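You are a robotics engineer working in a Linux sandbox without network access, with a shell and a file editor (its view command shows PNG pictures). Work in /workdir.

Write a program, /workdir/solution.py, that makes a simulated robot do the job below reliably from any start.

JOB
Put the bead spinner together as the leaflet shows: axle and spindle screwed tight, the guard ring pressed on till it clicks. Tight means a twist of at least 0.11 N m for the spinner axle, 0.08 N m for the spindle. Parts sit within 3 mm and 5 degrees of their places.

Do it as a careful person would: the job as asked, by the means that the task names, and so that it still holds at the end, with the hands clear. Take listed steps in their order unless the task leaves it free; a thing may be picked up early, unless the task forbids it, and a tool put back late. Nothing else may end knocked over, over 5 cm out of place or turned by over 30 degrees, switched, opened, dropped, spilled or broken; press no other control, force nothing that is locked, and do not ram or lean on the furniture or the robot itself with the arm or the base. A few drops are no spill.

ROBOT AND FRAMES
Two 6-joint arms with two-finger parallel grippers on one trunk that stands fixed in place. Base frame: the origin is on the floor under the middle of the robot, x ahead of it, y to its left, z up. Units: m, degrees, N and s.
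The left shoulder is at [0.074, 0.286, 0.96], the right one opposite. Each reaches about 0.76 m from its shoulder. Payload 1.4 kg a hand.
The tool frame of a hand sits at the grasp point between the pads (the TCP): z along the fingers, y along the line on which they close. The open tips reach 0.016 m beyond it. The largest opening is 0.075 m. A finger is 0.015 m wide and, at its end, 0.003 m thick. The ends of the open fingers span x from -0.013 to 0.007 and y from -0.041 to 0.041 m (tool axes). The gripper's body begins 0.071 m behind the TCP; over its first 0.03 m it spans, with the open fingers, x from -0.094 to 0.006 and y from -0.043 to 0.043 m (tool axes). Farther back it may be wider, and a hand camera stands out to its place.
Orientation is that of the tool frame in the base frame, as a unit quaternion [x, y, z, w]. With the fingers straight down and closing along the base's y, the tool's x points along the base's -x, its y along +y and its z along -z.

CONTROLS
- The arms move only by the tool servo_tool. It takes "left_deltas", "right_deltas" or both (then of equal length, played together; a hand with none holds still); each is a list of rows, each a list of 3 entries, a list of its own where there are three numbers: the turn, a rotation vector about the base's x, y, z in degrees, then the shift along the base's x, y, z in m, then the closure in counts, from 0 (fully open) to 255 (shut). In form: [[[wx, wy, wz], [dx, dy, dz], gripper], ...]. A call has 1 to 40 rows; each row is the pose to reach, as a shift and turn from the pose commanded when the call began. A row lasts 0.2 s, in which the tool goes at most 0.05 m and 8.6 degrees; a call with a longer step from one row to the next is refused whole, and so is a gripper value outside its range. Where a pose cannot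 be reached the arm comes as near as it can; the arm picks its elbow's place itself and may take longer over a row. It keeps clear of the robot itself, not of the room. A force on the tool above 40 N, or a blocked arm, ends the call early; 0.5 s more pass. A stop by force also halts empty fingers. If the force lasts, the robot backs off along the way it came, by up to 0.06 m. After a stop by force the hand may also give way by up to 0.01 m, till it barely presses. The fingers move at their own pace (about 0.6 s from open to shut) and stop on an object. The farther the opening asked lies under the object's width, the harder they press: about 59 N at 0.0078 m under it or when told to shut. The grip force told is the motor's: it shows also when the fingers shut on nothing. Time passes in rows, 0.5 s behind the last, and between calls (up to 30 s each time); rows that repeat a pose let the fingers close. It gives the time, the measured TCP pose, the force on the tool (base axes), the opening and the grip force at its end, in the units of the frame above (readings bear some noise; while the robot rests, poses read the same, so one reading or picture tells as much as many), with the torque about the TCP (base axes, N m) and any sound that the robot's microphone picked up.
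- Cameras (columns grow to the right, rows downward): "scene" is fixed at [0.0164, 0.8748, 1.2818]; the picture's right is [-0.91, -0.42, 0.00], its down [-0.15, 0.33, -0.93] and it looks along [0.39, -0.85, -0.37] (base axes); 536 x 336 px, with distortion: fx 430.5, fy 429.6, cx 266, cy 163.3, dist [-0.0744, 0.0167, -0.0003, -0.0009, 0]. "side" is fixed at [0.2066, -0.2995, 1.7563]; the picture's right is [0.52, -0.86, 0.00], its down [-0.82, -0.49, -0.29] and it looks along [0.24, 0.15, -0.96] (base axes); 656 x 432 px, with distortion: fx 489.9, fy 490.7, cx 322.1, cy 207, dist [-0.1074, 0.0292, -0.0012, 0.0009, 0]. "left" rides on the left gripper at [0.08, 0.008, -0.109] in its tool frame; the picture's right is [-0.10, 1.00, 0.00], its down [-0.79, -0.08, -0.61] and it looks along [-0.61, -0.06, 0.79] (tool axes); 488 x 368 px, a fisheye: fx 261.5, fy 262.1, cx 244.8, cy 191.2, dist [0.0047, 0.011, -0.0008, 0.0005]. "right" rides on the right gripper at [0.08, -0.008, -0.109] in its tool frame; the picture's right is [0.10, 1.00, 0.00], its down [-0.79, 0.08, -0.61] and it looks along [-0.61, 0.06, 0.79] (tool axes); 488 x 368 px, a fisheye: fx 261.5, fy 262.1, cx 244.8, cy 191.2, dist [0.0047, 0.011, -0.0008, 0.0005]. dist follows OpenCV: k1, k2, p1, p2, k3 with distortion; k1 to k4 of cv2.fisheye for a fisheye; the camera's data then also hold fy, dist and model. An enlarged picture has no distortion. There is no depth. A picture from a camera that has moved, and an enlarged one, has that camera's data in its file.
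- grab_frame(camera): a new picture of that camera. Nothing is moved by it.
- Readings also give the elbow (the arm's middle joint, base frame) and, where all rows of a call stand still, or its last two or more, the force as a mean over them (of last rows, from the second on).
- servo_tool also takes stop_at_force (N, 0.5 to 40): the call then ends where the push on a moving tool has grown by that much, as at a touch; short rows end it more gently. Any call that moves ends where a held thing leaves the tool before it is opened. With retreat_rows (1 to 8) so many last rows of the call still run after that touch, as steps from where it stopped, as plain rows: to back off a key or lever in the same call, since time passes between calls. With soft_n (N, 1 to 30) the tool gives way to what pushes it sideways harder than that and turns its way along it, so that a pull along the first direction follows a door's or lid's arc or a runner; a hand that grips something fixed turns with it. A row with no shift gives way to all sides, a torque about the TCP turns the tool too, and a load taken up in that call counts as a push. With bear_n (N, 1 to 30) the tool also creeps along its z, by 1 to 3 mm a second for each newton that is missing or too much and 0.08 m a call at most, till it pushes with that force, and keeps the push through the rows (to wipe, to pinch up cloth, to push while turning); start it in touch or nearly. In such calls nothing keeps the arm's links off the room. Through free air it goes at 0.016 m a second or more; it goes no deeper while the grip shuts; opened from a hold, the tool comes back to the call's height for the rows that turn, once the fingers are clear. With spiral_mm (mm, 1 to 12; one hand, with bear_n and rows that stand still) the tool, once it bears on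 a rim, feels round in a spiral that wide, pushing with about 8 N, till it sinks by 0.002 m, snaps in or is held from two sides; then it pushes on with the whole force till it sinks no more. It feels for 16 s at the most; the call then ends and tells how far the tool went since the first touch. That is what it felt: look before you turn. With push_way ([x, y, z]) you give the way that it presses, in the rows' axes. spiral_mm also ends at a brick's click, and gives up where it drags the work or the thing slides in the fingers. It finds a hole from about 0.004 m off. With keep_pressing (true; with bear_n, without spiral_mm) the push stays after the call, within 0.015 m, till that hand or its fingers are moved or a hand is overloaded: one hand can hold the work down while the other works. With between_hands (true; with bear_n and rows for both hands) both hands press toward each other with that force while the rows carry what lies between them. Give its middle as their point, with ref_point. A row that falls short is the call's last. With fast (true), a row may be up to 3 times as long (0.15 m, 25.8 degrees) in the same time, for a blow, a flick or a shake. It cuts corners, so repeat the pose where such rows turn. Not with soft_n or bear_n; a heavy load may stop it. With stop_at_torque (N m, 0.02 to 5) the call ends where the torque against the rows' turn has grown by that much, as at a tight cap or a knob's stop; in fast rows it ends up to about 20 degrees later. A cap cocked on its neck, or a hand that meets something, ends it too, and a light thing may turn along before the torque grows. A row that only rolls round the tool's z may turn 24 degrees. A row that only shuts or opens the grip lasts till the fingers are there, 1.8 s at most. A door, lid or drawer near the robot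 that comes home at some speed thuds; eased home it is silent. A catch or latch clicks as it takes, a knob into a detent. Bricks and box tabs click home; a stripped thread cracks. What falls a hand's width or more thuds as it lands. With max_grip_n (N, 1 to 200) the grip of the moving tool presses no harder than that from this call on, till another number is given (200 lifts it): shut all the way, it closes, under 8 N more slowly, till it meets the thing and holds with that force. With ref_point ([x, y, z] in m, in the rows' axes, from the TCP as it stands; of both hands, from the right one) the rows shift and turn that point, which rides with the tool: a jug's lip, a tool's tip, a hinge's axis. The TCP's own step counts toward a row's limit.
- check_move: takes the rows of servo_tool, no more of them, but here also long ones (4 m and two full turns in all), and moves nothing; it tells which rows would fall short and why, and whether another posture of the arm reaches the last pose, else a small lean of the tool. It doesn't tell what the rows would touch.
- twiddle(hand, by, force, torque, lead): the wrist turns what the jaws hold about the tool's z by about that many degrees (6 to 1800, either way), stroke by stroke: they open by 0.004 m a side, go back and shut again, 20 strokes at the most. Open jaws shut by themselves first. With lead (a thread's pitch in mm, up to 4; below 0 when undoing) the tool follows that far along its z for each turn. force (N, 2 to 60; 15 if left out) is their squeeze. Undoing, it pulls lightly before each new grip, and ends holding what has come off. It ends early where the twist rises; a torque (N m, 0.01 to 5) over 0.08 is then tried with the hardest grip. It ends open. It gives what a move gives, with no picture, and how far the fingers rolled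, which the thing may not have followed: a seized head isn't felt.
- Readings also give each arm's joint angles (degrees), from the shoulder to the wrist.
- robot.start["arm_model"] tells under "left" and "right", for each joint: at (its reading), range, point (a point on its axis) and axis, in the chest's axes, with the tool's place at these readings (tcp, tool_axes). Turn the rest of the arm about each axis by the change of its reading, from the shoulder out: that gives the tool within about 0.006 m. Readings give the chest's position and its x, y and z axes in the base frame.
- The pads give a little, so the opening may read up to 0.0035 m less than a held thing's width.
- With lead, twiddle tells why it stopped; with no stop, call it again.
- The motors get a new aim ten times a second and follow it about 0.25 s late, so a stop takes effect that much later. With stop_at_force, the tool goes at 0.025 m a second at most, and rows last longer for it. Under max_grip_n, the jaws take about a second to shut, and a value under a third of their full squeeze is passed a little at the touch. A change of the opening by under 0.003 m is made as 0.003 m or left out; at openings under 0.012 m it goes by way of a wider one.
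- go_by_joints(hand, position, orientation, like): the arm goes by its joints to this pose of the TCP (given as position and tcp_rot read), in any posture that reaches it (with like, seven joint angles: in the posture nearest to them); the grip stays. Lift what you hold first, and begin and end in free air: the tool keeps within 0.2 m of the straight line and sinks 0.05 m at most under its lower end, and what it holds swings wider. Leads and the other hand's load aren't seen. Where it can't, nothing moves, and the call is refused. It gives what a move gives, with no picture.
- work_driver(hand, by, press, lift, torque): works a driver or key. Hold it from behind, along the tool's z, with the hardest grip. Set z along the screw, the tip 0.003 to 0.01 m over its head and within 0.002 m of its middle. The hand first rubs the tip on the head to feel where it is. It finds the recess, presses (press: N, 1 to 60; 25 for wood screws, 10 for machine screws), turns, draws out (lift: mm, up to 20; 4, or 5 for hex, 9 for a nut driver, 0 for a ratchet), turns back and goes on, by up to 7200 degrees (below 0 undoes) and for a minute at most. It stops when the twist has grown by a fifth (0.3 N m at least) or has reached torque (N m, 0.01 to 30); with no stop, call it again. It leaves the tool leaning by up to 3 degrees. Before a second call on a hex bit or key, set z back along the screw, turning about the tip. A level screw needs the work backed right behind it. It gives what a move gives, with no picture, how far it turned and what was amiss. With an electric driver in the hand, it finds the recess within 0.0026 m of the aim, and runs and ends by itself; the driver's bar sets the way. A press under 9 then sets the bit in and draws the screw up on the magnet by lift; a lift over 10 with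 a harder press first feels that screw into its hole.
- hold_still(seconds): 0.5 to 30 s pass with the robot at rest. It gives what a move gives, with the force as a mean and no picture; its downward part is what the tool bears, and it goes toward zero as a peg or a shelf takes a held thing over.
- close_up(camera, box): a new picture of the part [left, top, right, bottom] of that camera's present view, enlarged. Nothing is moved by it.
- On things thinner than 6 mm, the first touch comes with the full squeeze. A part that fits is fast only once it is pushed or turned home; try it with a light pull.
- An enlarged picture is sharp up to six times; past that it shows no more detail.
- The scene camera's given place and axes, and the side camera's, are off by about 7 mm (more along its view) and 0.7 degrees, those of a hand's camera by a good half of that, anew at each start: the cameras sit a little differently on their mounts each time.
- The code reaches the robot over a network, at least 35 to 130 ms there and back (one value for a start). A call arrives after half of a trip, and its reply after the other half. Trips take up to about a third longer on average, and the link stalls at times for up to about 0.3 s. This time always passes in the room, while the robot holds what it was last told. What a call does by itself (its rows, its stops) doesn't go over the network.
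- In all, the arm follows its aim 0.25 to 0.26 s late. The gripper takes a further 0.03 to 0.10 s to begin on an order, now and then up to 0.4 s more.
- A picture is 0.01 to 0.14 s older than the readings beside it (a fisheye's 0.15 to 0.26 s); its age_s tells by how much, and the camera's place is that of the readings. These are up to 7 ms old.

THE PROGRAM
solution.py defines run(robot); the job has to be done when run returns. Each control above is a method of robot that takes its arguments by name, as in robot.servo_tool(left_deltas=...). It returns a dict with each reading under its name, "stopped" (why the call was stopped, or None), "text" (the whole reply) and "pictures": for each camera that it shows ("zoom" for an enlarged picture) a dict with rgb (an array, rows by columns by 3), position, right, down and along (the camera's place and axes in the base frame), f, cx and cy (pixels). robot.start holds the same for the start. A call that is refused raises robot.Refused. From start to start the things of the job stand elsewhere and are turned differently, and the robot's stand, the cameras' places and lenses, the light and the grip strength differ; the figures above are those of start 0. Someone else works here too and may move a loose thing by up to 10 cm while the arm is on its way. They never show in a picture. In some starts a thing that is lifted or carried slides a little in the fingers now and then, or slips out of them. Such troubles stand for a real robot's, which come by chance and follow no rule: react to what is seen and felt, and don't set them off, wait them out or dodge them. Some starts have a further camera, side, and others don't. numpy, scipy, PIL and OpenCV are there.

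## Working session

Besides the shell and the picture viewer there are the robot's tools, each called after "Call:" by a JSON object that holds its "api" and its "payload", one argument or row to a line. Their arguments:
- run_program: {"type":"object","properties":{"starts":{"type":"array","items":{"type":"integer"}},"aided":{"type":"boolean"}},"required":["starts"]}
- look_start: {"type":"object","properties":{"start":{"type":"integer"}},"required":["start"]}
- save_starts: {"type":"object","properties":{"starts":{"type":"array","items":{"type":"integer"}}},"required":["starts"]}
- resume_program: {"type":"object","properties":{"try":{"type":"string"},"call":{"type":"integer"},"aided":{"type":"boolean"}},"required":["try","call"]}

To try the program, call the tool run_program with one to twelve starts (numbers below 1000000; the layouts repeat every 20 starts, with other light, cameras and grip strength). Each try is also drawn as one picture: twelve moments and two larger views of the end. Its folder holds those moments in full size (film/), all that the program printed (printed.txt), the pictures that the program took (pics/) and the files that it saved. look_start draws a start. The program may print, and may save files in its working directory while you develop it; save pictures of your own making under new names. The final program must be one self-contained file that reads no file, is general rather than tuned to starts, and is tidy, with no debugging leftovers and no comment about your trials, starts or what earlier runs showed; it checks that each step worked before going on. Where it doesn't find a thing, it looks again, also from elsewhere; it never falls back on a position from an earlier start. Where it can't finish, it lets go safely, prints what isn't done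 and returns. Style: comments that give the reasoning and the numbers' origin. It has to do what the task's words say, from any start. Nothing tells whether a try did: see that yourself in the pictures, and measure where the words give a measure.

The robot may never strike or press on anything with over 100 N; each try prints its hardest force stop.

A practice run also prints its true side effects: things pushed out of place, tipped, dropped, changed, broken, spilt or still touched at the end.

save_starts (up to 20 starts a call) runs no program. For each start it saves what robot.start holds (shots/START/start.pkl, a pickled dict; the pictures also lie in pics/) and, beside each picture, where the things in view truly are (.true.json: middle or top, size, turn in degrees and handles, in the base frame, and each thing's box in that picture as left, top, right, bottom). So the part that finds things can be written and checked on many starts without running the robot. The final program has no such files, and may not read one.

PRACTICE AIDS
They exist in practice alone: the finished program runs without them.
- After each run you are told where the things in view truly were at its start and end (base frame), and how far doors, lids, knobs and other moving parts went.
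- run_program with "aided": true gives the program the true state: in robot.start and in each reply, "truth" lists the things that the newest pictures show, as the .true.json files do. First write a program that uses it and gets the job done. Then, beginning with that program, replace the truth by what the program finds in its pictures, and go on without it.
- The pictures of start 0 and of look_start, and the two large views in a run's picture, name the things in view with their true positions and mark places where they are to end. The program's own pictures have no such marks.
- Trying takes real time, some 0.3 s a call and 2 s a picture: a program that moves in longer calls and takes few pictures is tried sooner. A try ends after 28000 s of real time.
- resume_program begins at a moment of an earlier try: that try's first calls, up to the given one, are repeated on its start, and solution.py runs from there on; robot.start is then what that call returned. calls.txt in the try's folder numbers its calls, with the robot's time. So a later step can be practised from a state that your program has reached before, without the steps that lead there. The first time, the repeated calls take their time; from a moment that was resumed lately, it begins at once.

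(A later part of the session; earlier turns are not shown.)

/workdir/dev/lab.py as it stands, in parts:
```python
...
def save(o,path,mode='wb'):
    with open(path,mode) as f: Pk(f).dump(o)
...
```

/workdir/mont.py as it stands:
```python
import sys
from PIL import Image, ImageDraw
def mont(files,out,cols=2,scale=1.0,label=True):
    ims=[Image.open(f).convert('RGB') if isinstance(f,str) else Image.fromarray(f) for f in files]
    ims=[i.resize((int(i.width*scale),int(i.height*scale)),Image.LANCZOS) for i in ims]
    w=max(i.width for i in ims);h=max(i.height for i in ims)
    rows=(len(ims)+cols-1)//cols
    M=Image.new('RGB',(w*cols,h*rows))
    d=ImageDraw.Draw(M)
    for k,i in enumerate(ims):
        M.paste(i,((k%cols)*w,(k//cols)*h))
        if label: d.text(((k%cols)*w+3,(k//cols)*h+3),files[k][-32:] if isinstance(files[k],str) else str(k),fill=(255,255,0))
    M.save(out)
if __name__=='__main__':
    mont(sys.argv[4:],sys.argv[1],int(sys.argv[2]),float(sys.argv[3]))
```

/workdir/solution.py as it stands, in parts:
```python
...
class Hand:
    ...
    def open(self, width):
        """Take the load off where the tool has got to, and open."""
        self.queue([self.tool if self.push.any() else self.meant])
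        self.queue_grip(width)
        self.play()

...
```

Call:
{"api": "run_program", "payload": {
  "starts": [344,345,346,347,348,349,350,351,352,353,354,355],
  "aided": false
}}

```text
start 344: the program ran to its end; ended at 1268 s after 642 calls; force stops 0; side effects: none; picture: runs/071_start344/film.png
truly, at the start (base frame, m): spinner foot middle [0.536, -0.102, 0.75], turned -92.0 degrees; ball bearing middle [0.512, -0.23, 0.768], turned 90.0 degrees; ball bearing middle [0.428, -0.23, 0.768], turned 90.0 degrees; spacer sleeve middle [0.47, -0.23, 0.773], turned 90.0 degrees; spinner bowl middle [0.567, 0.113, 0.77], turned 92.0 degrees; beading needle middle [0.599, -0.232, 0.796], turned 110.0 degrees; spinner axle middle [0.484, -0.325, 0.753], turned -15.0 degrees; guard ring middle [0.441, 0.07, 0.752], turned 86.0 degrees; spindle middle [0.388, -0.294, 0.75], turned 162.0 degrees; brake cheek middle [0.458, -0.465, 0.774], turned -93.0 degrees; peg block middle [0.518, -0.23, 0.755], turned -90.0 degrees; plain cheek middle [0.528, -0.465, 0.771], turned -86.0 degrees; brake cheek middle [0.458, -0.545, 0.774], turned -87.0 degrees; coil bridge middle [0.603, -0.425, 0.779], turned 3.0 degrees; plain cheek middle [0.528, -0.545, 0.771], turned -94.0 degrees; coil bridge middle [0.603, -0.535, 0.779], turned -3.0 degrees
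truly, at the end (base frame, m): spinner foot middle [0.531, -0.098, 0.75], turned -98.0 degrees; ball bearing middle [0.534, -0.075, 0.8], turned 150.0 degrees; ball bearing middle [0.535, -0.075, 0.778], turned -112.0 degrees; spacer sleeve middle [0.534, -0.075, 0.789], turned -71.0 degrees; spinner bowl middle [0.534, -0.076, 0.803], turned 47.0 degrees; beading needle middle [0.53, -0.161, 0.797], turned -98.0 degrees; spinner axle middle [0.534, -0.075, 0.779], turned 175.0 degrees; guard ring middle [0.534, -0.076, 0.814], turned 23.0 degrees; spindle middle [0.534, -0.076, 0.858], turned 135.0 degrees; brake cheek middle [0.458, -0.465, 0.774], turned -93.0 degrees; brake cheek middle [0.458, -0.545, 0.774], turned -87.0 degrees; plain cheek middle [0.528, -0.465, 0.771], turned -86.0 degrees; plain cheek middle [0.528, -0.545, 0.771], turned -94.0 degrees; seed bead dish middle [0.433, -0.67, 0.753], turned 90.0 degrees; peg block middle [0.517, -0.23, 0.755], turned -89.0 degrees; coil bridge middle [0.603, -0.425, 0.779], turned 3.0 degrees
Trouble: the bowl is not where it should be
Trouble: stopped in row 2 (right hand): the arm was blocked (hand on something outside); the commanded pose is now the measured one
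Trouble: the guard ring did not click
The bead spinner is put together.

start 345: the program ran to its end; ended at 1097 s after 537 calls; force stops 0; side effects: none; picture: runs/071_start345/film.png
truly, at the start (base frame, m): spinner foot middle [0.514, -0.072, 0.75], turned -90.0 degrees; ball bearing middle [0.456, -0.271, 0.768], turned 95.0 degrees; ball bearing middle [0.372, -0.279, 0.768], turned 95.0 degrees; spacer sleeve middle [0.414, -0.275, 0.773], turned 95.0 degrees; spinner bowl middle [0.514, 0.104, 0.77], turned 89.0 degrees; beading needle middle [0.543, -0.266, 0.796], turned 115.0 degrees; spinner axle middle [0.422, -0.192, 0.753], turned 69.0 degrees; guard ring middle [0.365, -0.006, 0.752], turned 52.0 degrees; spindle middle [0.336, -0.152, 0.75], turned 118.0 degrees; peg block middle [0.462, -0.271, 0.755], turned -85.0 degrees; brake cheek middle [0.408, -0.465, 0.774], turned -93.0 degrees; plain cheek middle [0.478, -0.465, 0.771], turned -86.0 degrees; coil bridge middle [0.553, -0.425, 0.779], turned 3.0 degrees; brake cheek middle [0.408, -0.545, 0.774], turned -87.0 degrees; plain cheek middle [0.478, -0.545, 0.771], turned -94.0 degrees; leaflet middle [0.697, -0.07, 0.873], turned -90.0 degrees
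truly, at the end (base frame, m): spinner foot middle [0.511, -0.068, 0.75], turned -90.0 degrees; ball bearing middle [0.512, -0.045, 0.778], turned 47.0 degrees; spacer sleeve middle [0.511, -0.045, 0.789], turned -46.0 degrees; spinner bowl middle [0.512, -0.046, 0.803], turned 63.0 degrees; beading needle middle [0.519, -0.131, 0.797], turned -89.0 degrees; spinner axle middle [0.511, -0.045, 0.779], turned -161.0 degrees; guard ring middle [0.512, -0.046, 0.814], turned 3.0 degrees; spindle middle [0.512, -0.046, 0.858], turned 164.0 degrees; brake cheek middle [0.408, -0.465, 0.774], turned -93.0 degrees; brake cheek middle [0.408, -0.545, 0.774], turned -87.0 degrees; plain cheek middle [0.478, -0.465, 0.771], turned -86.0 degrees; plain cheek middle [0.478, -0.545, 0.771], turned -94.0 degrees; peg block middle [0.461, -0.27, 0.755], turned -85.0 degrees; seed bead dish middle [0.383, -0.67, 0.753], turned 90.0 degrees; coil bridge middle [0.553, -0.425, 0.779], turned 3.0 degrees; coil bridge middle [0.553, -0.535, 0.779], turned -3.0 degrees
The bead spinner is put together.

start 346: the program ran to its end; ended at 1198 s after 557 calls; force stops 0; side effects: none; picture: runs/071_start346/film.png
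truly, at the start (base frame, m): spinner foot middle [0.404, -0.105, 0.75], turned -87.0 degrees; ball bearing middle [0.362, -0.273, 0.768], turned 89.0 degrees; ball bearing middle [0.278, -0.271, 0.768], turned 89.0 degrees; spacer sleeve middle [0.32, -0.272, 0.773], turned 89.0 degrees; spinner bowl middle [0.357, 0.07, 0.77], turned 99.0 degrees; beading needle middle [0.45, -0.276, 0.796], turned 109.0 degrees; spinner axle middle [0.283, -0.22, 0.75], turned 40.0 degrees; guard ring middle [0.268, -0.085, 0.752], turned 91.0 degrees; spindle middle [0.417, -0.387, 0.75], turned -169.0 degrees; peg block middle [0.368, -0.273, 0.755], turned -91.0 degrees; brake cheek middle [0.308, -0.515, 0.774], turned -93.0 degrees; plain cheek middle [0.378, -0.515, 0.771], turned -86.0 degrees; coil bridge middle [0.453, -0.475, 0.779], turned 3.0 degrees; brake cheek middle [0.308, -0.595, 0.774], turned -87.0 degrees; plain cheek middle [0.378, -0.595, 0.771], turned -94.0 degrees; coil bridge middle [0.453, -0.585, 0.779], turned -3.0 degrees
truly, at the end (base frame, m): spinner foot middle [0.422, -0.071, 0.75], turned -91.0 degrees; ball bearing middle [0.422, -0.047, 0.8], turned 4.0 degrees; ball bearing middle [0.422, -0.047, 0.778], turned -175.0 degrees; spacer sleeve middle [0.422, -0.047, 0.789], turned 95.0 degrees; spinner bowl middle [0.422, -0.048, 0.803], turned -15.0 degrees; beading needle middle [0.427, -0.134, 0.797], turned -91.0 degrees; spinner axle middle [0.422, -0.048, 0.779], turned 88.0 degrees; guard ring middle [0.422, -0.048, 0.814], turned -114.0 degrees; spindle middle [0.422, -0.048, 0.858], turned 88.0 degrees; brake cheek middle [0.308, -0.515, 0.774], turned -93.0 degrees; plain cheek middle [0.378, -0.515, 0.771], turned -86.0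 degrees; brake cheek middle [0.308, -0.595, 0.774], turned -87.0 degrees; peg block middle [0.368, -0.273, 0.755], turned -91.0 degrees; plain cheek middle [0.378, -0.595, 0.771], turned -94.0 degrees; coil bridge middle [0.453, -0.475, 0.779], turned 3.0 degrees; coil bridge middle [0.453, -0.585, 0.779], turned -3.0 degrees
Trouble: the foot has been moved
The bead spinner is put together.

start 347: the program ran to its end; ended at 1150 s after 555 calls; force stops 0; side effects: none; picture: runs/071_start347/film.png
truly, at the start (base frame, m): spinner foot middle [0.512, 0.093, 0.75], turned 95.0 degrees; ball bearing middle [0.437, -0.064, 0.768], turned 84.0 degrees; ball bearing middle [0.354, -0.054, 0.768], turned 84.0 degrees; spacer sleeve middle [0.395, -0.059, 0.773], turned 84.0 degrees; spinner bowl middle [0.518, 0.249, 0.77], turned 91.0 degrees; beading needle middle [0.524, -0.076, 0.796], turned 104.0 degrees; spinner axle middle [0.373, -0.147, 0.753], turned 137.0 degrees; guard ring middle [0.372, 0.268, 0.752], turned -113.0 degrees; spindle middle [0.365, 0.063, 0.75], turned 177.0 degrees; peg block middle [0.443, -0.064, 0.755], turned -96.0 degrees; brake cheek middle [0.408, -0.315, 0.774], turned -93.0 degrees; plain cheek middle [0.478, -0.315, 0.771], turned -86.0 degrees; coil bridge middle [0.553, -0.275, 0.779], turned 3.0 degrees; brake cheek middle [0.408, -0.395, 0.774], turned -87.0 degrees; plain cheek middle [0.478, -0.395, 0.771], turned -94.0 degrees; leaflet middle [0.699, 0.071, 0.873], turned -90.0 degrees
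truly, at the end (base frame, m): spinner foot middle [0.511, 0.098, 0.75], turned 91.0 degrees; ball bearing middle [0.511, 0.074, 0.8], turned -23.0 degrees; ball bearing middle [0.511, 0.074, 0.778], turned 23.0 degrees; spacer sleeve middle [0.511, 0.074, 0.789], turned -68.0 degrees; spinner bowl middle [0.511, 0.075, 0.803], turned -32.0 degrees; beading needle middle [0.502, 0.161, 0.797], turned 90.0 degrees; spinner axle middle [0.511, 0.075, 0.779], turned -149.0 degrees; guard ring middle [0.511, 0.075, 0.814], turned -170.0 degrees; spindle middle [0.511, 0.075, 0.858], turned 10.0 degrees; brake cheek middle [0.408, -0.395, 0.774], turned -87.0 degrees; brake cheek middle [0.408, -0.315, 0.774], turned -93.0 degrees; seed bead dish middle [0.383, -0.52, 0.753], turned 90.0 degrees; plain cheek middle [0.478, -0.395, 0.771], turned -94.0 degrees; plain cheek middle [0.478, -0.315, 0.771], turned -86.0 degrees; coil bridge middle [0.553, -0.385, 0.779], turned -3.0 degrees; coil bridge middle [0.553, -0.275, 0.779], turned 3.0 degrees
The bead spinner is put together.

start 348: the program ran to its end; ended at 1154 s after 582 calls; force stops 0; side effects: none; picture: runs/071_start348/film.png
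truly, at the start (base frame, m): spinner foot middle [0.562, 0.007, 0.75], turned -93.0 degrees; ball bearing middle [0.511, -0.12, 0.768], turned 91.0 degrees; ball bearing middle [0.427, -0.121, 0.768], turned 91.0 degrees; spacer sleeve middle [0.469, -0.12, 0.773], turned 91.0 degrees; spinner bowl middle [0.577, 0.226, 0.77], turned 88.0 degrees; beading needle middle [0.599, -0.121, 0.796], turned 111.0 degrees; spinner axle middle [0.516, -0.21, 0.753], turned -39.0 degrees; guard ring middle [0.45, 0.169, 0.752], turned 89.0 degrees; spindle middle [0.428, 0.061, 0.75], turned 167.0 degrees; brake cheek middle [0.458, -0.445, 0.774], turned -87.0 degrees; brake cheek middle [0.458, -0.365, 0.774], turned -93.0 degrees; seed bead dish middle [0.433, -0.57, 0.753], turned 90.0 degrees; plain cheek middle [0.528, -0.445, 0.771], turned -94.0 degrees; plain cheek middle [0.528, -0.365, 0.771], turned -86.0 degrees; peg block middle [0.517, -0.12, 0.755], turned -89.0 degrees; coil bridge middle [0.603, -0.435, 0.779], turned -3.0 degrees
truly, at the end (base frame, m): spinner foot middle [0.564, 0.009, 0.75], turned -93.0 degrees; ball bearing middle [0.565, 0.032, 0.8], turned 127.0 degrees; ball bearing middle [0.565, 0.032, 0.778], turned -143.0 degrees; spacer sleeve middle [0.565, 0.032, 0.789], turned 127.0 degrees; spinner bowl middle [0.565, 0.032, 0.803], turned 29.0 degrees; beading needle middle [0.567, -0.054, 0.797], turned -91.0 degrees; spinner axle middle [0.565, 0.032, 0.779], turned -175.0 degrees; guard ring middle [0.565, 0.032, 0.814], turned -19.0 degrees; spindle middle [0.565, 0.032, 0.858], turned 138.0 degrees; brake cheek middle [0.458, -0.445, 0.774], turned -87.0 degrees; brake cheek middle [0.458, -0.365, 0.774], turned -93.0 degrees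; seed bead dish middle [0.433, -0.57, 0.753], turned 90.0 degrees; plain cheek middle [0.528, -0.445, 0.771], turned -94.0 degrees; plain cheek middle [0.528, -0.365, 0.771], turned -86.0 degrees; coil bridge middle [0.603, -0.435, 0.779], turned -3.0 degrees; coil bridge middle [0.603, -0.325, 0.779], turned 3.0 degrees
The bead spinner is put together.

start 349: the program ran to its end; ended at 1302 s after 702 calls; force stops 0; side effects: none; picture: runs/071_start349/film.png
truly, at the start (base frame, m): spinner foot middle [0.49, 0.055, 0.75], turned -90.0 degrees; ball bearing middle [0.462, -0.08, 0.768], turned 90.0 degrees; ball bearing middle [0.378, -0.08, 0.768], turned 90.0 degrees; spacer sleeve middle [0.42, -0.08, 0.773], turned 90.0 degrees; spinner bowl middle [0.507, 0.263, 0.77], turned 80.0 degrees; beading needle middle [0.549, -0.082, 0.796], turned 110.0 degrees; spinner axle middle [0.404, -0.172, 0.753], turned -36.0 degrees; guard ring middle [0.365, 0.217, 0.752], turned -173.0 degrees; spindle middle [0.381, -0.003, 0.75], turned -123.0 degrees; brake cheek middle [0.408, -0.395, 0.774], turned -87.0 degrees; seed bead dish middle [0.383, -0.52, 0.753], turned 90.0 degrees; brake cheek middle [0.408, -0.315, 0.774], turned -93.0 degrees; plain cheek middle [0.478, -0.395, 0.771], turned -94.0 degrees; plain cheek middle [0.478, -0.315, 0.771], turned -86.0 degrees; coil bridge middle [0.553, -0.385, 0.779], turned -3.0 degrees; peg block middle [0.468, -0.08, 0.755], turned -90.0 degrees
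truly, at the end (base frame, m): spinner foot middle [0.486, 0.06, 0.75], turned -95.0 degrees; ball bearing middle [0.488, 0.082, 0.8], turned 6.0 degrees; ball bearing middle [0.488, 0.082, 0.778], turned -162.0 degrees; spacer sleeve middle [0.488, 0.082, 0.789], turned -174.0 degrees; spinner bowl middle [0.488, 0.083, 0.803], turned -99.0 degrees; beading needle middle [0.488, -0.004, 0.797], turned -95.0 degrees; spinner axle middle [0.488, 0.082, 0.779], turned -69.0 degrees; guard ring middle [0.488, 0.083, 0.814], turned 90.0 degrees; spindle middle [0.488, 0.083, 0.858], turned 63.0 degrees; brake cheek middle [0.408, -0.395, 0.774], turned -87.0 degrees; seed bead dish middle [0.383, -0.52, 0.753], turned 90.0 degrees; brake cheek middle [0.408, -0.315, 0.774], turned -93.0 degrees; plain cheek middle [0.478, -0.395, 0.771], turned -94.0 degrees; plain cheek middle [0.478, -0.315, 0.771], turned -86.0 degrees; coil bridge middle [0.553, -0.385, 0.779], turned -3.0 degrees; warp spool middle [0.383, -0.72, 0.758], turned 90.0 degrees
Trouble: the guard ring is not where it should be
The bead spinner is put together.

start 350: the program ran to its end; ended at 1145 s after 568 calls; force stops 0; side effects: none; picture: runs/071_start350/film.png
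truly, at the start (base frame, m): spinner foot middle [0.464, -0.097, 0.75], turned -87.0 degrees; ball bearing middle [0.388, -0.274, 0.768], turned 91.0 degrees; ball bearing middle [0.304, -0.276, 0.768], turned 91.0 degrees; spacer sleeve middle [0.346, -0.275, 0.773], turned 91.0 degrees; spinner bowl middle [0.459, 0.086, 0.77], turned 88.0 degrees; beading needle middle [0.476, -0.275, 0.796], turned 111.0 degrees; spinner axle middle [0.335, -0.083, 0.753], turned -11.0 degrees; guard ring middle [0.331, 0.064, 0.752], turned -84.0 degrees; spindle middle [0.296, -0.159, 0.75], turned -178.0 degrees; peg block middle [0.394, -0.274, 0.755], turned -89.0 degrees; brake cheek middle [0.358, -0.465, 0.774], turned -93.0 degrees; coil bridge middle [0.503, -0.425, 0.779], turned 3.0 degrees; plain cheek middle [0.428, -0.465, 0.771], turned -86.0 degrees; leaflet middle [0.64, -0.075, 0.873], turned -90.0 degrees; brake cheek middle [0.358, -0.545, 0.774], turned -87.0 degrees; plain cheek middle [0.428, -0.545, 0.771], turned -94.0 degrees
truly, at the end (base frame, m): spinner foot middle [0.454, -0.094, 0.75], turned -92.0 degrees; ball bearing middle [0.455, -0.071, 0.8], turned 118.0 degrees; ball bearing middle [0.455, -0.071, 0.778], turned 71.0 degrees; spacer sleeve middle [0.455, -0.071, 0.789], turned -100.0 degrees; spinner bowl middle [0.455, -0.071, 0.803], turned -18.0 degrees; beading needle middle [0.458, -0.158, 0.797], turned -95.0 degrees; spinner axle middle [0.455, -0.071, 0.779], turned -155.0 degrees; guard ring middle [0.455, -0.071, 0.814], turned 149.0 degrees; spindle middle [0.455, -0.072, 0.858], turned 112.0 degrees; brake cheek middle [0.358, -0.465, 0.774], turned -93.0 degrees; brake cheek middle [0.358, -0.545, 0.774], turned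 -87.0 degrees; plain cheek middle [0.428, -0.465, 0.771], turned -86.0 degrees; peg block middle [0.395, -0.272, 0.755], turned -89.0 degrees; plain cheek middle [0.428, -0.545, 0.771], turned -94.0 degrees; coil bridge middle [0.503, -0.425, 0.779], turned 3.0 degrees; seed bead dish middle [0.333, -0.67, 0.753], turned 90.0 degrees
The bead spinner is put together.

start 351: the program ran to its end; ended at 1235 s after 588 calls; force stops 0; side effects: none; picture: runs/071_start351/film.png
truly, at the start (base frame, m): spinner foot middle [0.417, -0.059, 0.75], turned -83.0 degrees; ball bearing middle [0.333, -0.209, 0.768], turned 93.0 degrees; ball bearing middle [0.249, -0.213, 0.768], turned 93.0 degrees; spacer sleeve middle [0.291, -0.211, 0.773], turned 93.0 degrees; spinner bowl middle [0.419, 0.128, 0.77], turned -89.0 degrees; beading needle middle [0.42, -0.207, 0.796], turned 113.0 degrees; spinner axle middle [0.277, -0.007, 0.753], turned -166.0 degrees; guard ring middle [0.291, 0.118, 0.752], turned 84.0 degrees; spindle middle [0.292, -0.095, 0.75], turned 106.0 degrees; peg block middle [0.339, -0.208, 0.755], turned -87.0 degrees; coil bridge middle [0.453, -0.425, 0.779], turned 3.0 degrees; brake cheek middle [0.308, -0.465, 0.774], turned -93.0 degrees; leaflet middle [0.597, -0.07, 0.873], turned -90.0 degrees; plain cheek middle [0.378, -0.465, 0.771], turned -86.0 degrees; brake cheek middle [0.308, -0.545, 0.774], turned -87.0 degrees; plain cheek middle [0.378, -0.545, 0.771], turned -94.0 degrees
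truly, at the end (base frame, m): spinner foot middle [0.409, -0.052, 0.75], turned -86.0 degrees; ball bearing middle [0.407, -0.029, 0.8], turned 129.0 degrees; ball bearing middle [0.407, -0.029, 0.778], turned 77.0 degrees; spacer sleeve middle [0.407, -0.029, 0.789], turned -13.0 degrees; spinner bowl middle [0.407, -0.029, 0.803], turned 117.0 degrees; beading needle middle [0.42, -0.115, 0.797], turned -88.0 degrees; spinner axle middle [0.407, -0.029, 0.779], turned 145.0 degrees; guard ring middle [0.407, -0.029, 0.814], turned -62.0 degrees; spindle middle [0.407, -0.029, 0.858], turned 69.0 degrees; brake cheek middle [0.308, -0.465, 0.774], turned -93.0 degrees; brake cheek middle [0.308, -0.545, 0.774], turned -87.0 degrees; plain cheek middle [0.378, -0.465, 0.771], turned -86.0 degrees; plain cheek middle [0.378, -0.545, 0.771], turned -94.0 degrees; coil bridge middle [0.453, -0.425, 0.779], turned 3.0 degrees; coil bridge middle [0.453, -0.535, 0.779], turned -3.0 degrees; peg block middle [0.339, -0.21, 0.755], turned -88.0 degrees
Trouble: the axle is not where it should be
The bead spinner is put together.

start 352: the program ran to its end; ended at 1078 s after 478 calls; force stops 0; side effects: none; picture: runs/071_start352/film.png
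truly, at the start (base frame, m): spinner foot middle [0.568, 0.029, 0.75], turned -93.0 degrees; ball bearing middle [0.514, -0.125, 0.768], turned 90.0 degrees; ball bearing middle [0.43, -0.125, 0.768], turned 90.0 degrees; spacer sleeve middle [0.472, -0.125, 0.773], turned 90.0 degrees; spinner bowl middle [0.461, 0.234, 0.77], turned -180.0 degrees; beading needle middle [0.601, -0.128, 0.796], turned 110.0 degrees; spinner axle middle [0.48, -0.21, 0.753], turned 72.0 degrees; guard ring middle [0.423, 0.091, 0.752], turned -77.0 degrees; spindle middle [0.413, -0.042, 0.75], turned -163.0 degrees; brake cheek middle [0.458, -0.445, 0.774], turned -87.0 degrees; brake cheek middle [0.458, -0.365, 0.774], turned -93.0 degrees; seed bead dish middle [0.433, -0.57, 0.753], turned 90.0 degrees; plain cheek middle [0.528, -0.445, 0.771], turned -94.0 degrees; plain cheek middle [0.528, -0.365, 0.771], turned -86.0 degrees; coil bridge middle [0.603, -0.435, 0.779], turned -3.0 degrees; peg block middle [0.52, -0.125, 0.755], turned -90.0 degrees
truly, at the end (base frame, m): spinner foot middle [0.56, 0.037, 0.75], turned -101.0 degrees; ball bearing middle [0.565, 0.06, 0.8], turned 129.0 degrees; ball bearing middle [0.564, 0.06, 0.778], turned -139.0 degrees; spacer sleeve middle [0.564, 0.06, 0.789], turned 131.0 degrees; spinner bowl middle [0.565, 0.06, 0.803], turned 86.0 degrees; beading needle middle [0.555, -0.026, 0.797], turned -103.0 degrees; spinner axle middle [0.564, 0.06, 0.779], turned 173.0 degrees; guard ring middle [0.565, 0.06, 0.814], turned -161.0 degrees; spindle middle [0.564, 0.06, 0.858], turned 162.0 degrees; brake cheek middle [0.458, -0.445, 0.774], turned -87.0 degrees; brake cheek middle [0.458, -0.365, 0.774], turned -93.0 degrees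; seed bead dish middle [0.433, -0.57, 0.753], turned 90.0 degrees; plain cheek middle [0.528, -0.445, 0.771], turned -94.0 degrees; plain cheek middle [0.528, -0.365, 0.771], turned -86.0 degrees; coil bridge middle [0.603, -0.435, 0.779], turned -3.0 degrees; coil bridge middle [0.603, -0.325, 0.779], turned 3.0 degrees
The bead spinner is put together.

start 353: the program ran to its end; ended at 1176 s after 555 calls; force stops 0; side effects: none; picture: runs/071_start353/film.png
truly, at the start (base frame, m): spinner foot middle [0.513, -0.073, 0.75], turned -90.0 degrees; ball bearing middle [0.439, -0.205, 0.768], turned 84.0 degrees; ball bearing middle [0.356, -0.197, 0.768], turned 84.0 degrees; spacer sleeve middle [0.398, -0.201, 0.773], turned 84.0 degrees; spinner bowl middle [0.519, 0.103, 0.77], turned 96.0 degrees; beading needle middle [0.526, -0.217, 0.796], turned 104.0 degrees; spinner axle middle [0.481, -0.29, 0.753], turned -160.0 degrees; guard ring middle [0.387, 0.066, 0.752], turned 90.0 degrees; spindle middle [0.381, -0.051, 0.75], turned -176.0 degrees; peg block middle [0.445, -0.206, 0.755], turned -96.0 degrees; brake cheek middle [0.408, -0.465, 0.774], turned -93.0 degrees; plain cheek middle [0.478, -0.465, 0.771], turned -86.0 degrees; coil bridge middle [0.553, -0.425, 0.779], turned 3.0 degrees; brake cheek middle [0.408, -0.545, 0.774], turned -87.0 degrees; plain cheek middle [0.478, -0.545, 0.771], turned -94.0 degrees; coil bridge middle [0.553, -0.535, 0.779], turned -3.0 degrees
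truly, at the end (base frame, m): spinner foot middle [0.506, -0.064, 0.75], turned -98.0 degrees; ball bearing middle [0.509, -0.041, 0.8], turned 165.0 degrees; ball bearing middle [0.509, -0.041, 0.778], turned -59.0 degrees; spacer sleeve middle [0.509, -0.041, 0.789], turned -149.0 degrees; spinner bowl middle [0.509, -0.041, 0.803], turned 75.0 degrees; beading needle middle [0.504, -0.128, 0.797], turned -98.0 degrees; spinner axle middle [0.509, -0.041, 0.779], turned -134.0 degrees; guard ring middle [0.509, -0.041, 0.814], turned 36.0 degrees; spindle middle [0.509, -0.041, 0.858], turned 87.0 degrees; brake cheek middle [0.408, -0.465, 0.774], turned -93.0 degrees; brake cheek middle [0.408, -0.545, 0.774], turned -87.0 degrees; plain cheek middle [0.478, -0.465, 0.771], turned -86.0 degrees; plain cheek middle [0.478, -0.545, 0.771], turned -94.0 degrees; seed bead dish middle [0.383, -0.67, 0.753], turned 90.0 degrees; peg block middle [0.446, -0.207, 0.755], turned -97.0 degrees; coil bridge middle [0.553, -0.425, 0.779], turned 3.0 degrees
The bead spinner is put together.

start 354: the program ran to its end; ended at 1111 s after 559 calls; force stops 0; side effects: none; picture: runs/071_start354/film.png
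truly, at the start (base frame, m): spinner foot middle [0.514, -0.091, 0.75], turned -92.0 degrees; ball bearing middle [0.456, -0.277, 0.768], turned 86.0 degrees; ball bearing middle [0.372, -0.272, 0.768], turned 86.0 degrees; spacer sleeve middle [0.414, -0.274, 0.773], turned 86.0 degrees; spinner bowl middle [0.525, 0.126, 0.77], turned 86.0 degrees; beading needle middle [0.543, -0.285, 0.796], turned 106.0 degrees; spinner axle middle [0.364, -0.023, 0.753], turned 105.0 degrees; guard ring middle [0.385, 0.099, 0.752], turned -104.0 degrees; spindle middle [0.393, -0.138, 0.75], turned -78.0 degrees; peg block middle [0.462, -0.278, 0.755], turned -94.0 degrees; brake cheek middle [0.408, -0.465, 0.774], turned -93.0 degrees; plain cheek middle [0.478, -0.465, 0.771], turned -86.0 degrees; coil bridge middle [0.553, -0.425, 0.779], turned 3.0 degrees; brake cheek middle [0.408, -0.545, 0.774], turned -87.0 degrees; plain cheek middle [0.478, -0.545, 0.771], turned -94.0 degrees; coil bridge middle [0.553, -0.535, 0.779], turned -3.0 degrees
truly, at the end (base frame, m): spinner foot middle [0.508, -0.09, 0.75], turned -98.0 degrees; ball bearing middle [0.511, -0.067, 0.778], turned -5.0 degrees; spacer sleeve middle [0.511, -0.067, 0.789], turned -6.0 degrees; spinner bowl middle [0.511, -0.067, 0.803], turned 59.0 degrees; beading needle middle [0.506, -0.153, 0.797], turned -97.0 degrees; spinner axle middle [0.511, -0.067, 0.779], turned -152.0 degrees; guard ring middle [0.511, -0.068, 0.814], turned -171.0 degrees; spindle middle [0.511, -0.068, 0.858], turned 148.0 degrees; brake cheek middle [0.408, -0.465, 0.774], turned -93.0 degrees; brake cheek middle [0.408, -0.545, 0.774], turned -87.0 degrees; plain cheek middle [0.478, -0.465, 0.771], turned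 -86.0 degrees; plain cheek middle [0.478, -0.545, 0.771], turned -94.0 degrees; peg block middle [0.463, -0.277, 0.755], turned -93.0 degrees; seed bead dish middle [0.383, -0.67, 0.753], turned 90.0 degrees; coil bridge middle [0.553, -0.425, 0.779], turned 3.0 degrees; coil bridge middle [0.553, -0.535, 0.779], turned -3.0 degrees
The bead spinner is put together.

start 355: the program ran to its end; ended at 1222 s after 660 calls; force stops 0; side effects: none; picture: runs/071_start355/film.png
truly, at the start (base frame, m): spinner foot middle [0.556, -0.039, 0.75], turned -87.0 degrees; ball bearing middle [0.49, -0.178, 0.768], turned 85.0 degrees; ball bearing middle [0.407, -0.17, 0.768], turned 85.0 degrees; spacer sleeve middle [0.448, -0.174, 0.773], turned 85.0 degrees; spinner bowl middle [0.562, 0.131, 0.77], turned 91.0 degrees; beading needle middle [0.577, -0.188, 0.796], turned 105.0 degrees; spinner axle middle [0.411, -0.084, 0.753], turned 62.0 degrees; guard ring middle [0.418, 0.151, 0.752], turned 127.0 degrees; spindle middle [0.411, 0.015, 0.75], turned 110.0 degrees; peg block middle [0.496, -0.178, 0.755], turned -95.0 degrees; brake cheek middle [0.458, -0.415, 0.774], turned -93.0 degrees; plain cheek middle [0.528, -0.415, 0.771], turned -86.0 degrees; coil bridge middle [0.603, -0.375, 0.779], turned 3.0 degrees; brake cheek middle [0.458, -0.495, 0.774], turned -87.0 degrees; plain cheek middle [0.528, -0.495, 0.771], turned -94.0 degrees; coil bridge middle [0.603, -0.485, 0.779], turned -3.0 degrees
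truly, at the end (base frame, m): spinner foot middle [0.551, -0.032, 0.75], turned -92.0 degrees; ball bearing middle [0.552, -0.009, 0.8], turned 103.0 degrees; ball bearing middle [0.552, -0.009, 0.778], turned 15.0 degrees; spacer sleeve middle [0.552, -0.009, 0.789], turned -76.0 degrees; spinner bowl middle [0.552, -0.009, 0.803], turned 92.0 degrees; beading needle middle [0.556, -0.095, 0.797], turned -93.0 degrees; spinner axle middle [0.552, -0.009, 0.779], turned -175.0 degrees; guard ring middle [0.552, -0.009, 0.814], turned 78.0 degrees; spindle middle [0.552, -0.009, 0.858], turned 178.0 degrees; brake cheek middle [0.458, -0.415, 0.774], turned -93.0 degrees; brake cheek middle [0.458, -0.495, 0.774], turned -87.0 degrees; plain cheek middle [0.528, -0.415, 0.771], turned -86.0 degrees; seed bead dish middle [0.433, -0.62, 0.753], turned 90.0 degrees; plain cheek middle [0.528, -0.495, 0.771], turned -94.0 degrees; peg block middle [0.498, -0.177, 0.755], turned -95.0 degrees; coil bridge middle [0.603, -0.375, 0.779], turned 3.0 degrees
Trouble: the right hand has met something
The bead spinner is put together.
```

```bash
cd /workdir && ls runs/071_start344 && for s in 344 346 349 351 355; do echo "== $s"; cat runs/071_start$s/printed.txt; grep -n -i -E "slip|slid|thud|left the|blocked|crack" runs/071_start$s/calls.txt | cut -c1-220 | head -8; done; head -5 runs/071_start344/calls.txt | cut -c1-250; cat pm.py | head -40
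```

```text
calls.txt
film
film.png
pics
printed.txt
solution.py
== 344
Trouble: the bowl is not where it should be
Trouble: stopped in row 2 (right hand): the arm was blocked (hand on something outside); the commanded pose is now the measured one
Trouble: the guard ring did not click
The bead spinner is put together.
== 346
Trouble: the foot has been moved
The bead spinner is put together.
== 349
Trouble: the guard ring is not where it should be
The bead spinner is put together.
== 351
Trouble: the axle is not where it should be
The bead spinner is put together.
== 355
Trouble: the right hand has met something
The bead spinner is put together.
1 2.8 s servo_tool
2 5.1 s servo_tool
3 5.2 s grab_frame
4 9.9 s servo_tool
5 10.2 s grab_frame
# pm.py RUN_startS out cols scale call call ...   : montage of the pictures taken at these calls (a-b ranges)
import sys,glob
from mont import mont
from PIL import Image
import numpy as np
run='runs/'+sys.argv[1]
calls=[int(l.split()[0]) for l in open(run+'/calls.txt') if 'grab_frame' in l or 'close_up' in l]
pics=[p for p in sorted(glob.glob(run+'/pics/*.png'),key=lambda p:int(p.split('/')[-1].split('_')[0])) if '/000_' not in p]
assert len(calls)==len(pics),(len(calls),len(pics))
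want=[]
for a in sys.argv[5:]:
    lo,hi=(map(int,a.split('-')) if '-' in a else (int(a),int(a)))
    want+=[(c,p) for c,p in zip(calls,pics) if lo<=c<=hi]
print(want)
S=int(400*float(sys.argv[4]))
ims=[]
for c,p in want:
    im=Image.open(p).convert('RGB');k=S/max(im.size);im=im.resize((int(im.width*k),int(im.height*k)),Image.LANCZOS)
    ims.append((255*(np.array(im)/255.)**0.8).astype(np.uint8))
mont(ims,'v/%s.png'%sys.argv[2],int(sys.argv[3]))
```

```bash
cd /workdir && python - <<'E'
import numpy as np
# foot xy,yaw ; needle xy,yaw ; spindle xy (from the run's end truths)
d={344:((.531,-.098,-98),(.53,-.161,-98),(.534,-.076)),345:((.511,-.068,-90),(.519,-.131,-89),(.512,-.046)),
346:((.422,-.071,-91),(.427,-.134,-91),(.422,-.048)),347:((.511,.098,91),(.502,.161,90),(.511,.075)),
348:((.564,.009,-93),(.567,-.054,-91),(.565,.032)),349:((.486,.06,-95),(.488,-.004,-95),(.488,.083)),
350:((.454,-.094,-92),(.458,-.158,-95),(.455,-.072)),351:((.409,-.052,-86),(.42,-.115,-88),(.407,-.029)),
352:((.56,.037,-101),(.555,-.026,-103),(.564,.06)),353:((.506,-.064,-98),(.504,-.128,-98),(.509,-.041)),
354:((.508,-.09,-98),(.506,-.153,-97),(.511,-.068)),355:((.551,-.032,-92),(.556,-.095,-93),(.552,-.009))}
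for s,(f,n,p) in d.items():
    a=np.radians(f[2]);R=np.array([[np.cos(a),np.sin(a)],[-np.sin(a),np.cos(a)]])
    print(s,'needle',np.round(R@(np.array(n[:2])-f[:2])*1000,1),n[2]-f[2],'spindle',np.round(R@(np.array(p)-f[:2])*1000,1))
E
grep -n -i -E "0\.11|0\.08|twiddle" solution.py | head -20; cmp solution.py v/final_d.py && echo same
```

```text
344 needle [62.5  7.8] 0 spindle [-22.2  -0.1]
345 needle [63.  8.] 1 spindle [-22.   1.]
346 needle [62.9  6.1] 0 spindle [-23.   -0.4]
347 needle [63.1  7.9] -1 spindle [-23.    0.4]
348 needle [62.8  6.3] 2 spindle [-23.   -0.2]
349 needle [63.6  7.6] 0 spindle [-23.1  -0. ]
350 needle [63.8  6.2] -3 spindle [-22.    0.2]
351 needle [63.6  6.6] -2 spindle [-23.1  -0.4]
352 needle [62.8  7.1] -2 spindle [-23.3  -0.5]
353 needle [63.7  6.9] 0 spindle [-23.2  -0.2]
354 needle [62.7  6.8] 1 spindle [-22.2  -0.1]
355 needle [62.8  7.2] -1 spindle [-23.    0.2]
184:COLOURS = {"table": (0.0, 0.0, 0.08, 0.10), "grey": (0.24, 0.10, 0.11, 0.14),
266:        steps = np.minimum(np.arange(0.08, 0.2, 2 * MM), length - 2 * margin)
746:    FRICTION = np.array([0.1, 0.38, 0.08, 0.18, 0.2, 0.15])
1081:        if astray and shape.size > 0.08 and rank < 4 and fit.support < 0.6:
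1153:    tall = np.maximum(0.085, 1.3 * cell * distance_transform_edt(~free[0]))
1243:    needle.opening, needle.standoff = 0.056, 0.085
1258:              ((-0.08, -0.035, -0.2), (-0.01, 0.035, -0.14)),
1352:    tools = [pose(point - r @ ([0.08, 0, -0.109] + distance * rot(Y, -19) @ Z), r) for r in axes]
1678:        ends = [(cheapest(space.ways(side, goals, held, part.opening, 0.08)), side, held)
2103:        self.tighten(hand, spindle, place[:3, 3], stroke, 4, 2, 0.11, 3)
same
```

View /workdir/runs/071_start344/film.png

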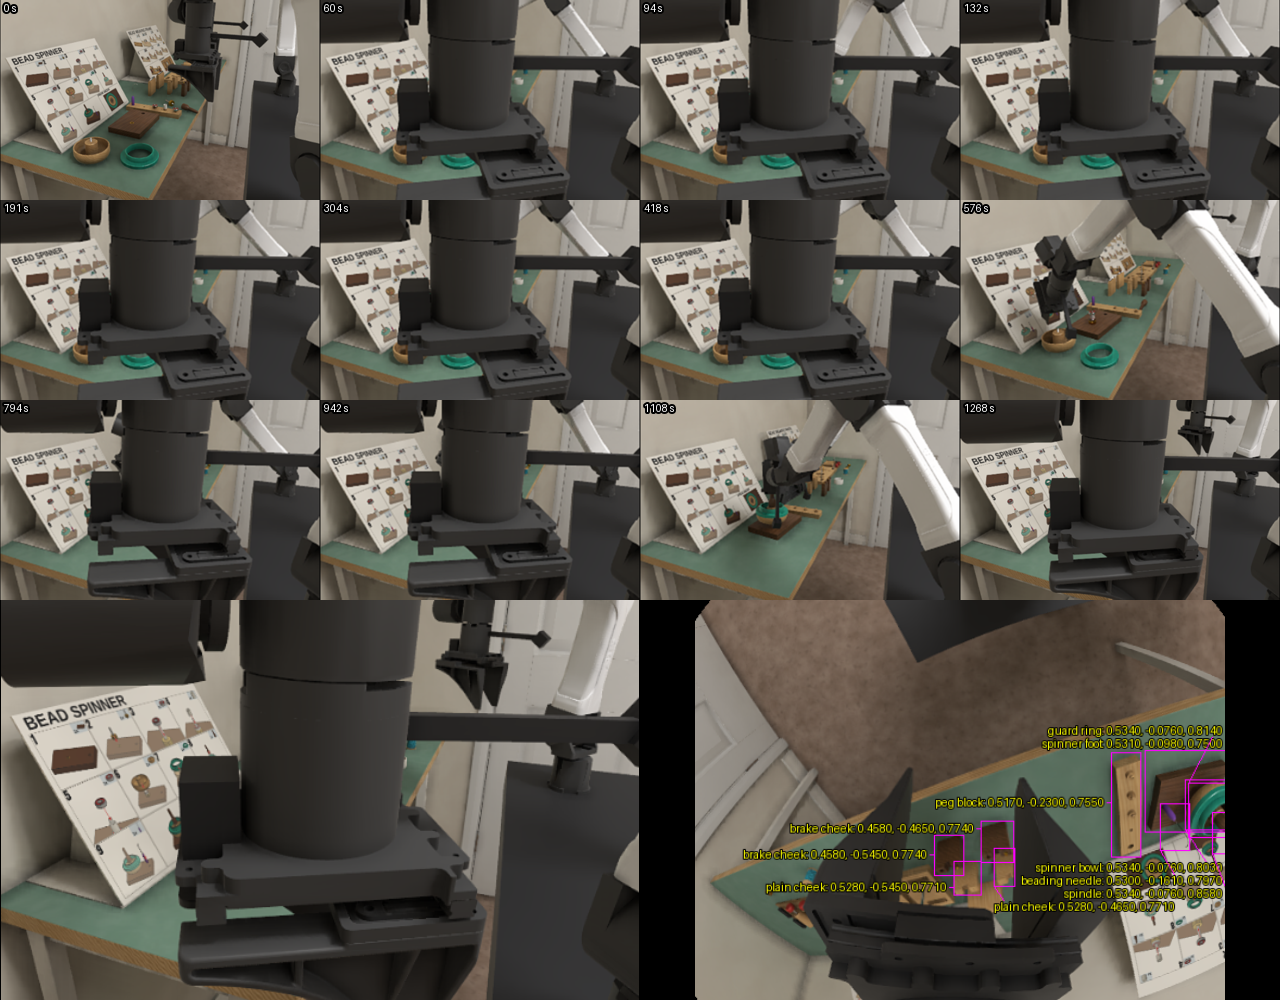

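```bash
cd /workdir && python - <<'E'
import glob
from PIL import Image, ImageDraw
import numpy as np
ims=[]
for s in range(344,356):
    ps=sorted(glob.glob(f'runs/071_start{s}/pics/*.png'),key=lambda p:int(p.split('/')[-1].split('_')[0]))
    im=Image.open(ps[-1]).convert('RGB');k=400/max(im.size);im=im.resize((int(im.width*k),int(im.height*k)),Image.LANCZOS)
    ImageDraw.Draw(im).text((4,4),f"{s} {ps[-1].split('/')[-1]}",fill=(255,255,0));ims.append(im)
W=Image.new('RGB',(1600,3*400))
for i,im in enumerate(ims):W.paste(im,((i%4)*400,(i//4)*400))
W.save('v/ends71.png')
E
sed -n '/def tighten/,/^    def [a-z_]*(self.*):$/p' solution.py | head -70; grep -n "has met something" -B12 solution.py | head -50; grep -n "is not where it should be" -B12 solution.py | head -60;  grep -n "foot has been moved" -B12 solution.py | head -40
```

```text
    def tighten(self, hand, part, centre, stroke, step, push, twist, extra, gives=lambda: False):
        """Turn in small steps till the wrist feels this twist, then some steps more. What the
        joints' friction adds to the reading is first found with open fingers."""
        start, opening = hand.meant, hand.opening
        for _ in range(int(600 / stroke)):
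            hand.follow(arc(start, centre, -4))
            idle, left = hand.twist(4), None
            hand.shut(60)
            if not hand.is_holding:
                raise Trouble(f"the fingers missed the {part.name}")
            for count in range(int((stroke - 4) / step)):
                hand.press(arc(hand.meant, centre, -step), push, PAD)
                if left is None and (hand.twist(1) - idle > twist - 0.03 and hand.twist(4) - idle > twist
                                     or count % 3 == 2 and gives()):
                    left = extra + 1
                left = left and left - 1
                if left == 0:
                    return
            hand.open(opening)
            hand.follow(arc(hand.meant, centre, wrap(bearing_of(start[:3, 1]) - bearing_of(hand.meant[:3, 1]))))
            hand.go(start)
        part.proud = 2 * MM
        raise Trouble(f"the {part.name} does not get tight")

    def stand_axle_up(self):
890-
891-    def go(self, target, step=0.02):
892-        self.follow(straight(self.meant, target, step))
893-
894-    def settle(self, target, within=1.0 * MM, step=0.02):
895-        """Go to a pose and correct what the readings show to be left."""
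896-        for _ in range(4):
897-            sag = self.sag
898-            self.go(target, step)
899-            miss = difference(self.tool, target)[:3]
900-            if np.linalg.norm(miss) > 12 * MM:
901-                self.sag = sag
902:                raise Trouble(f"the {self.side} hand has met something")
1615-            if fit.support < 0.25 or fit.surprise > 5:
1616-                self.lose(part)
1617-            middle = carry(fit.pose, part.shape.middle)
1618-            place = (shifted(place, middle - carry(place, part.shape.middle)) if place[2, 2] > 0.9
1619-                     else squared(part.shape, fit.pose))
1620-            hand.queue(straight(hand.meant, raised(place @ relative, height)))       # aside first, then down
1621-        hand.settle(place @ relative, 1.2 * MM, 6 * MM)
1622-        return hand, place
1623-
1624-    @staticmethod
1625-    def lose(part):
1626-        part.place, part.mounted, part.astray = None, part.mounted and part.fast, True
1627:        raise Trouble(f"the {part.name} is not where it should be")
1830-                                detail=carry(place, entry[:3, 3]) if shape is FOOT else None)
1831-                fit = far_fit(fit) if thorough else fit
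1832-                if fit.support > (0.55 if shape is FOOT else 0.38) + 0.2 * (wider or fit.surprise > 4):
1833-                    place, seen, doubt = fit.pose, fit.support, spread(1 * MM, 0.5)
1834-                    break
1835-            return fit.support
1836-
1837-        place = self.foot @ on_foot
1838-        self.travel(hand, over(heights[0]))
1839-        # In level fingers the camera loses sight of the foot, and the arm sags in another way.
1840-        doubt = spread(1.3 * MM, 0.5) if self.sight(hand)[1] else spread(4 * MM, 1.2)
1841-        if np.linalg.norm((self.foot @ on_foot - place)[:3, 3]) > 0.02:
1842:            raise Trouble("the foot has been moved")
```

View /workdir/v/ends71.png

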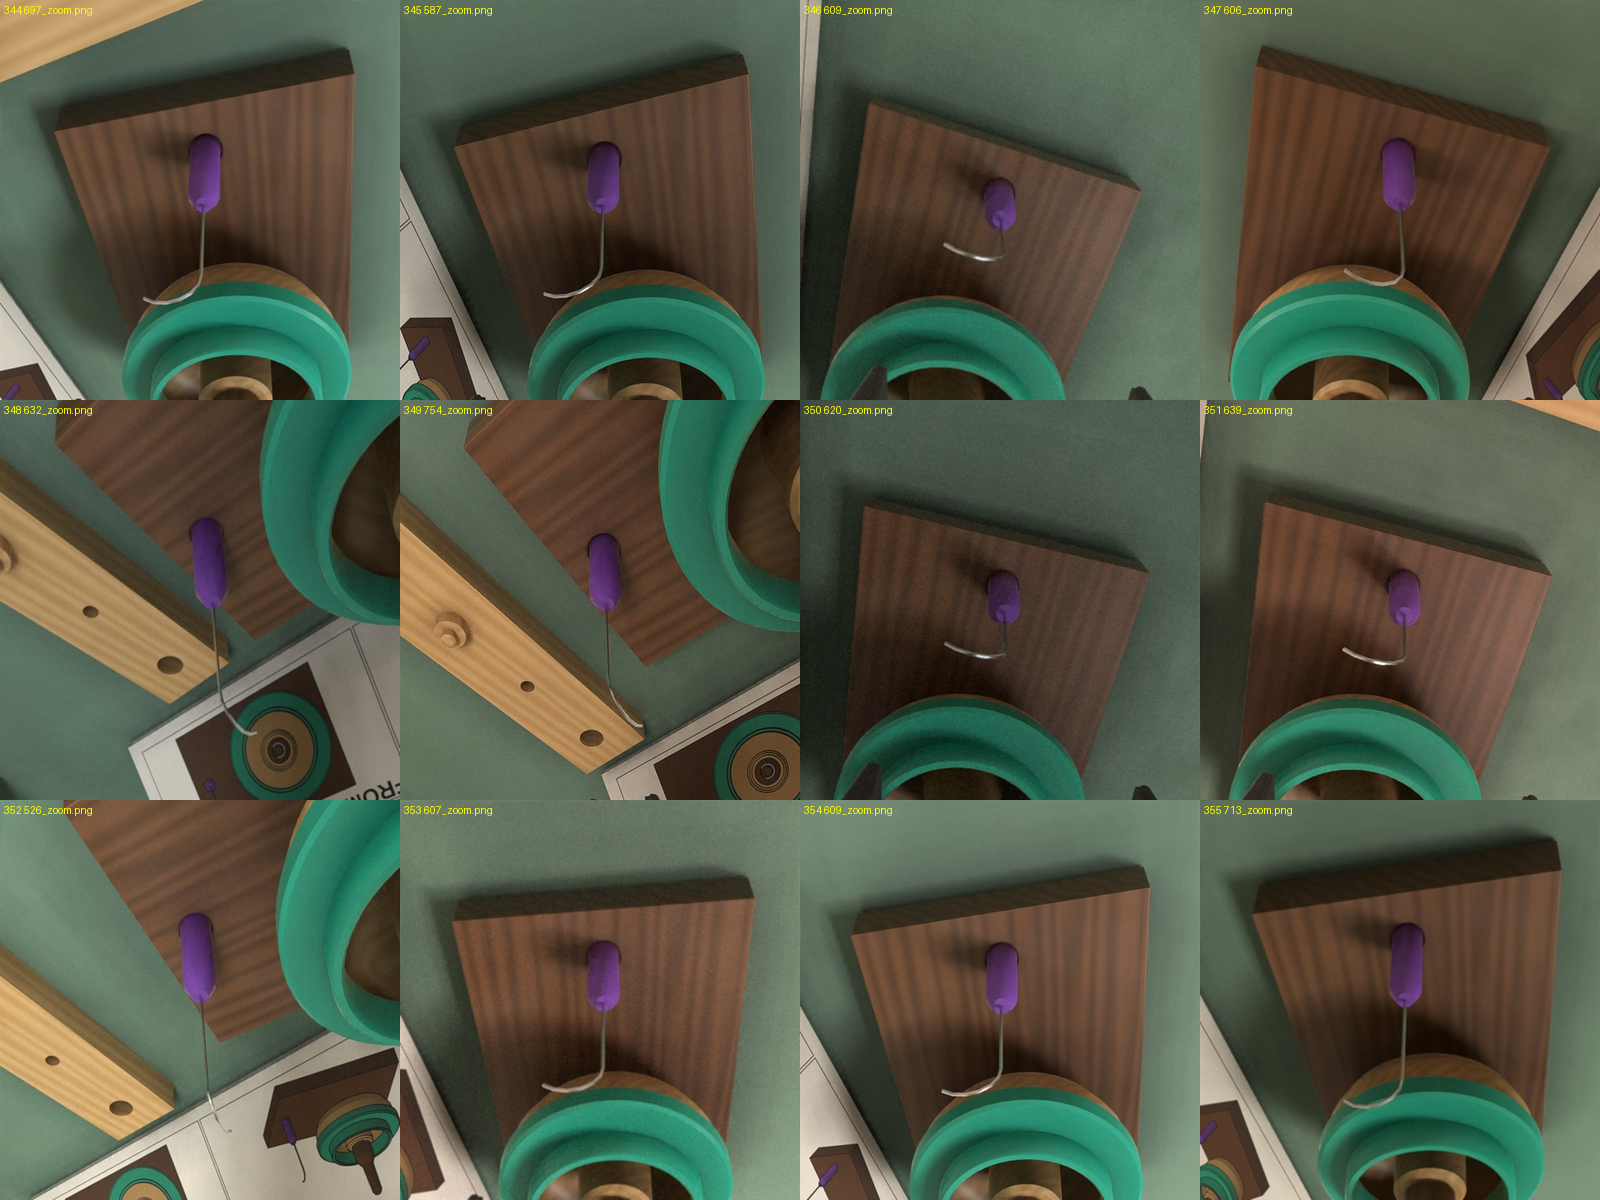

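```bash
cd /workdir && python - <<'E'
import glob
from PIL import Image, ImageDraw
for s in (345,354,355):
    calls=[(int(l.split()[0]),float(l.split()[1])) for l in open(f'runs/071_start{s}/calls.txt') if 'grab_frame' in l or 'close_up' in l]
    ps=[p for p in sorted(glob.glob(f'runs/071_start{s}/pics/*.png'),key=lambda p:int(p.split('/')[-1].split('_')[0])) if '/000_' not in p]
    print(s,len(calls),len(ps))
    sel=list(zip(calls,ps))
    if s!=355: sel=[x for x in sel if 400<x[0][1]<720][::2][:24]
    else: sel=sel[::max(1,len(sel)//48)][:54]
    c=6 if s!=355 else 9; S=260 if s!=355 else 180
    W=Image.new('RGB',(c*S,((len(sel)+c-1)//c)*S))
    for i,((n,t),p) in enumerate(sel):
        im=Image.open(p).convert('RGB');k=S/max(im.size);im=im.resize((int(im.width*k),int(im.height*k)),Image.LANCZOS)
        ImageDraw.Draw(im).text((3,3),f"{s} c{n} {t:.0f}s",fill=(255,255,0));W.paste(im,((i%c)*S,(i//c)*S))
    W.save(f'v/chk{s}.png')
E
grep -n -i -E "open\(.*['\"]|import |truth|start [0-9]|trial|debug|pickle" solution.py | head -20
```

```text
345 139 139
354 146 146
355 148 148
11:import functools
12:import itertools
14:import cv2
15:import numpy as np
16:from scipy.ndimage import distance_transform_edt
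17:from scipy.spatial import cKDTree
18:from scipy.spatial.transform import Rotation
```

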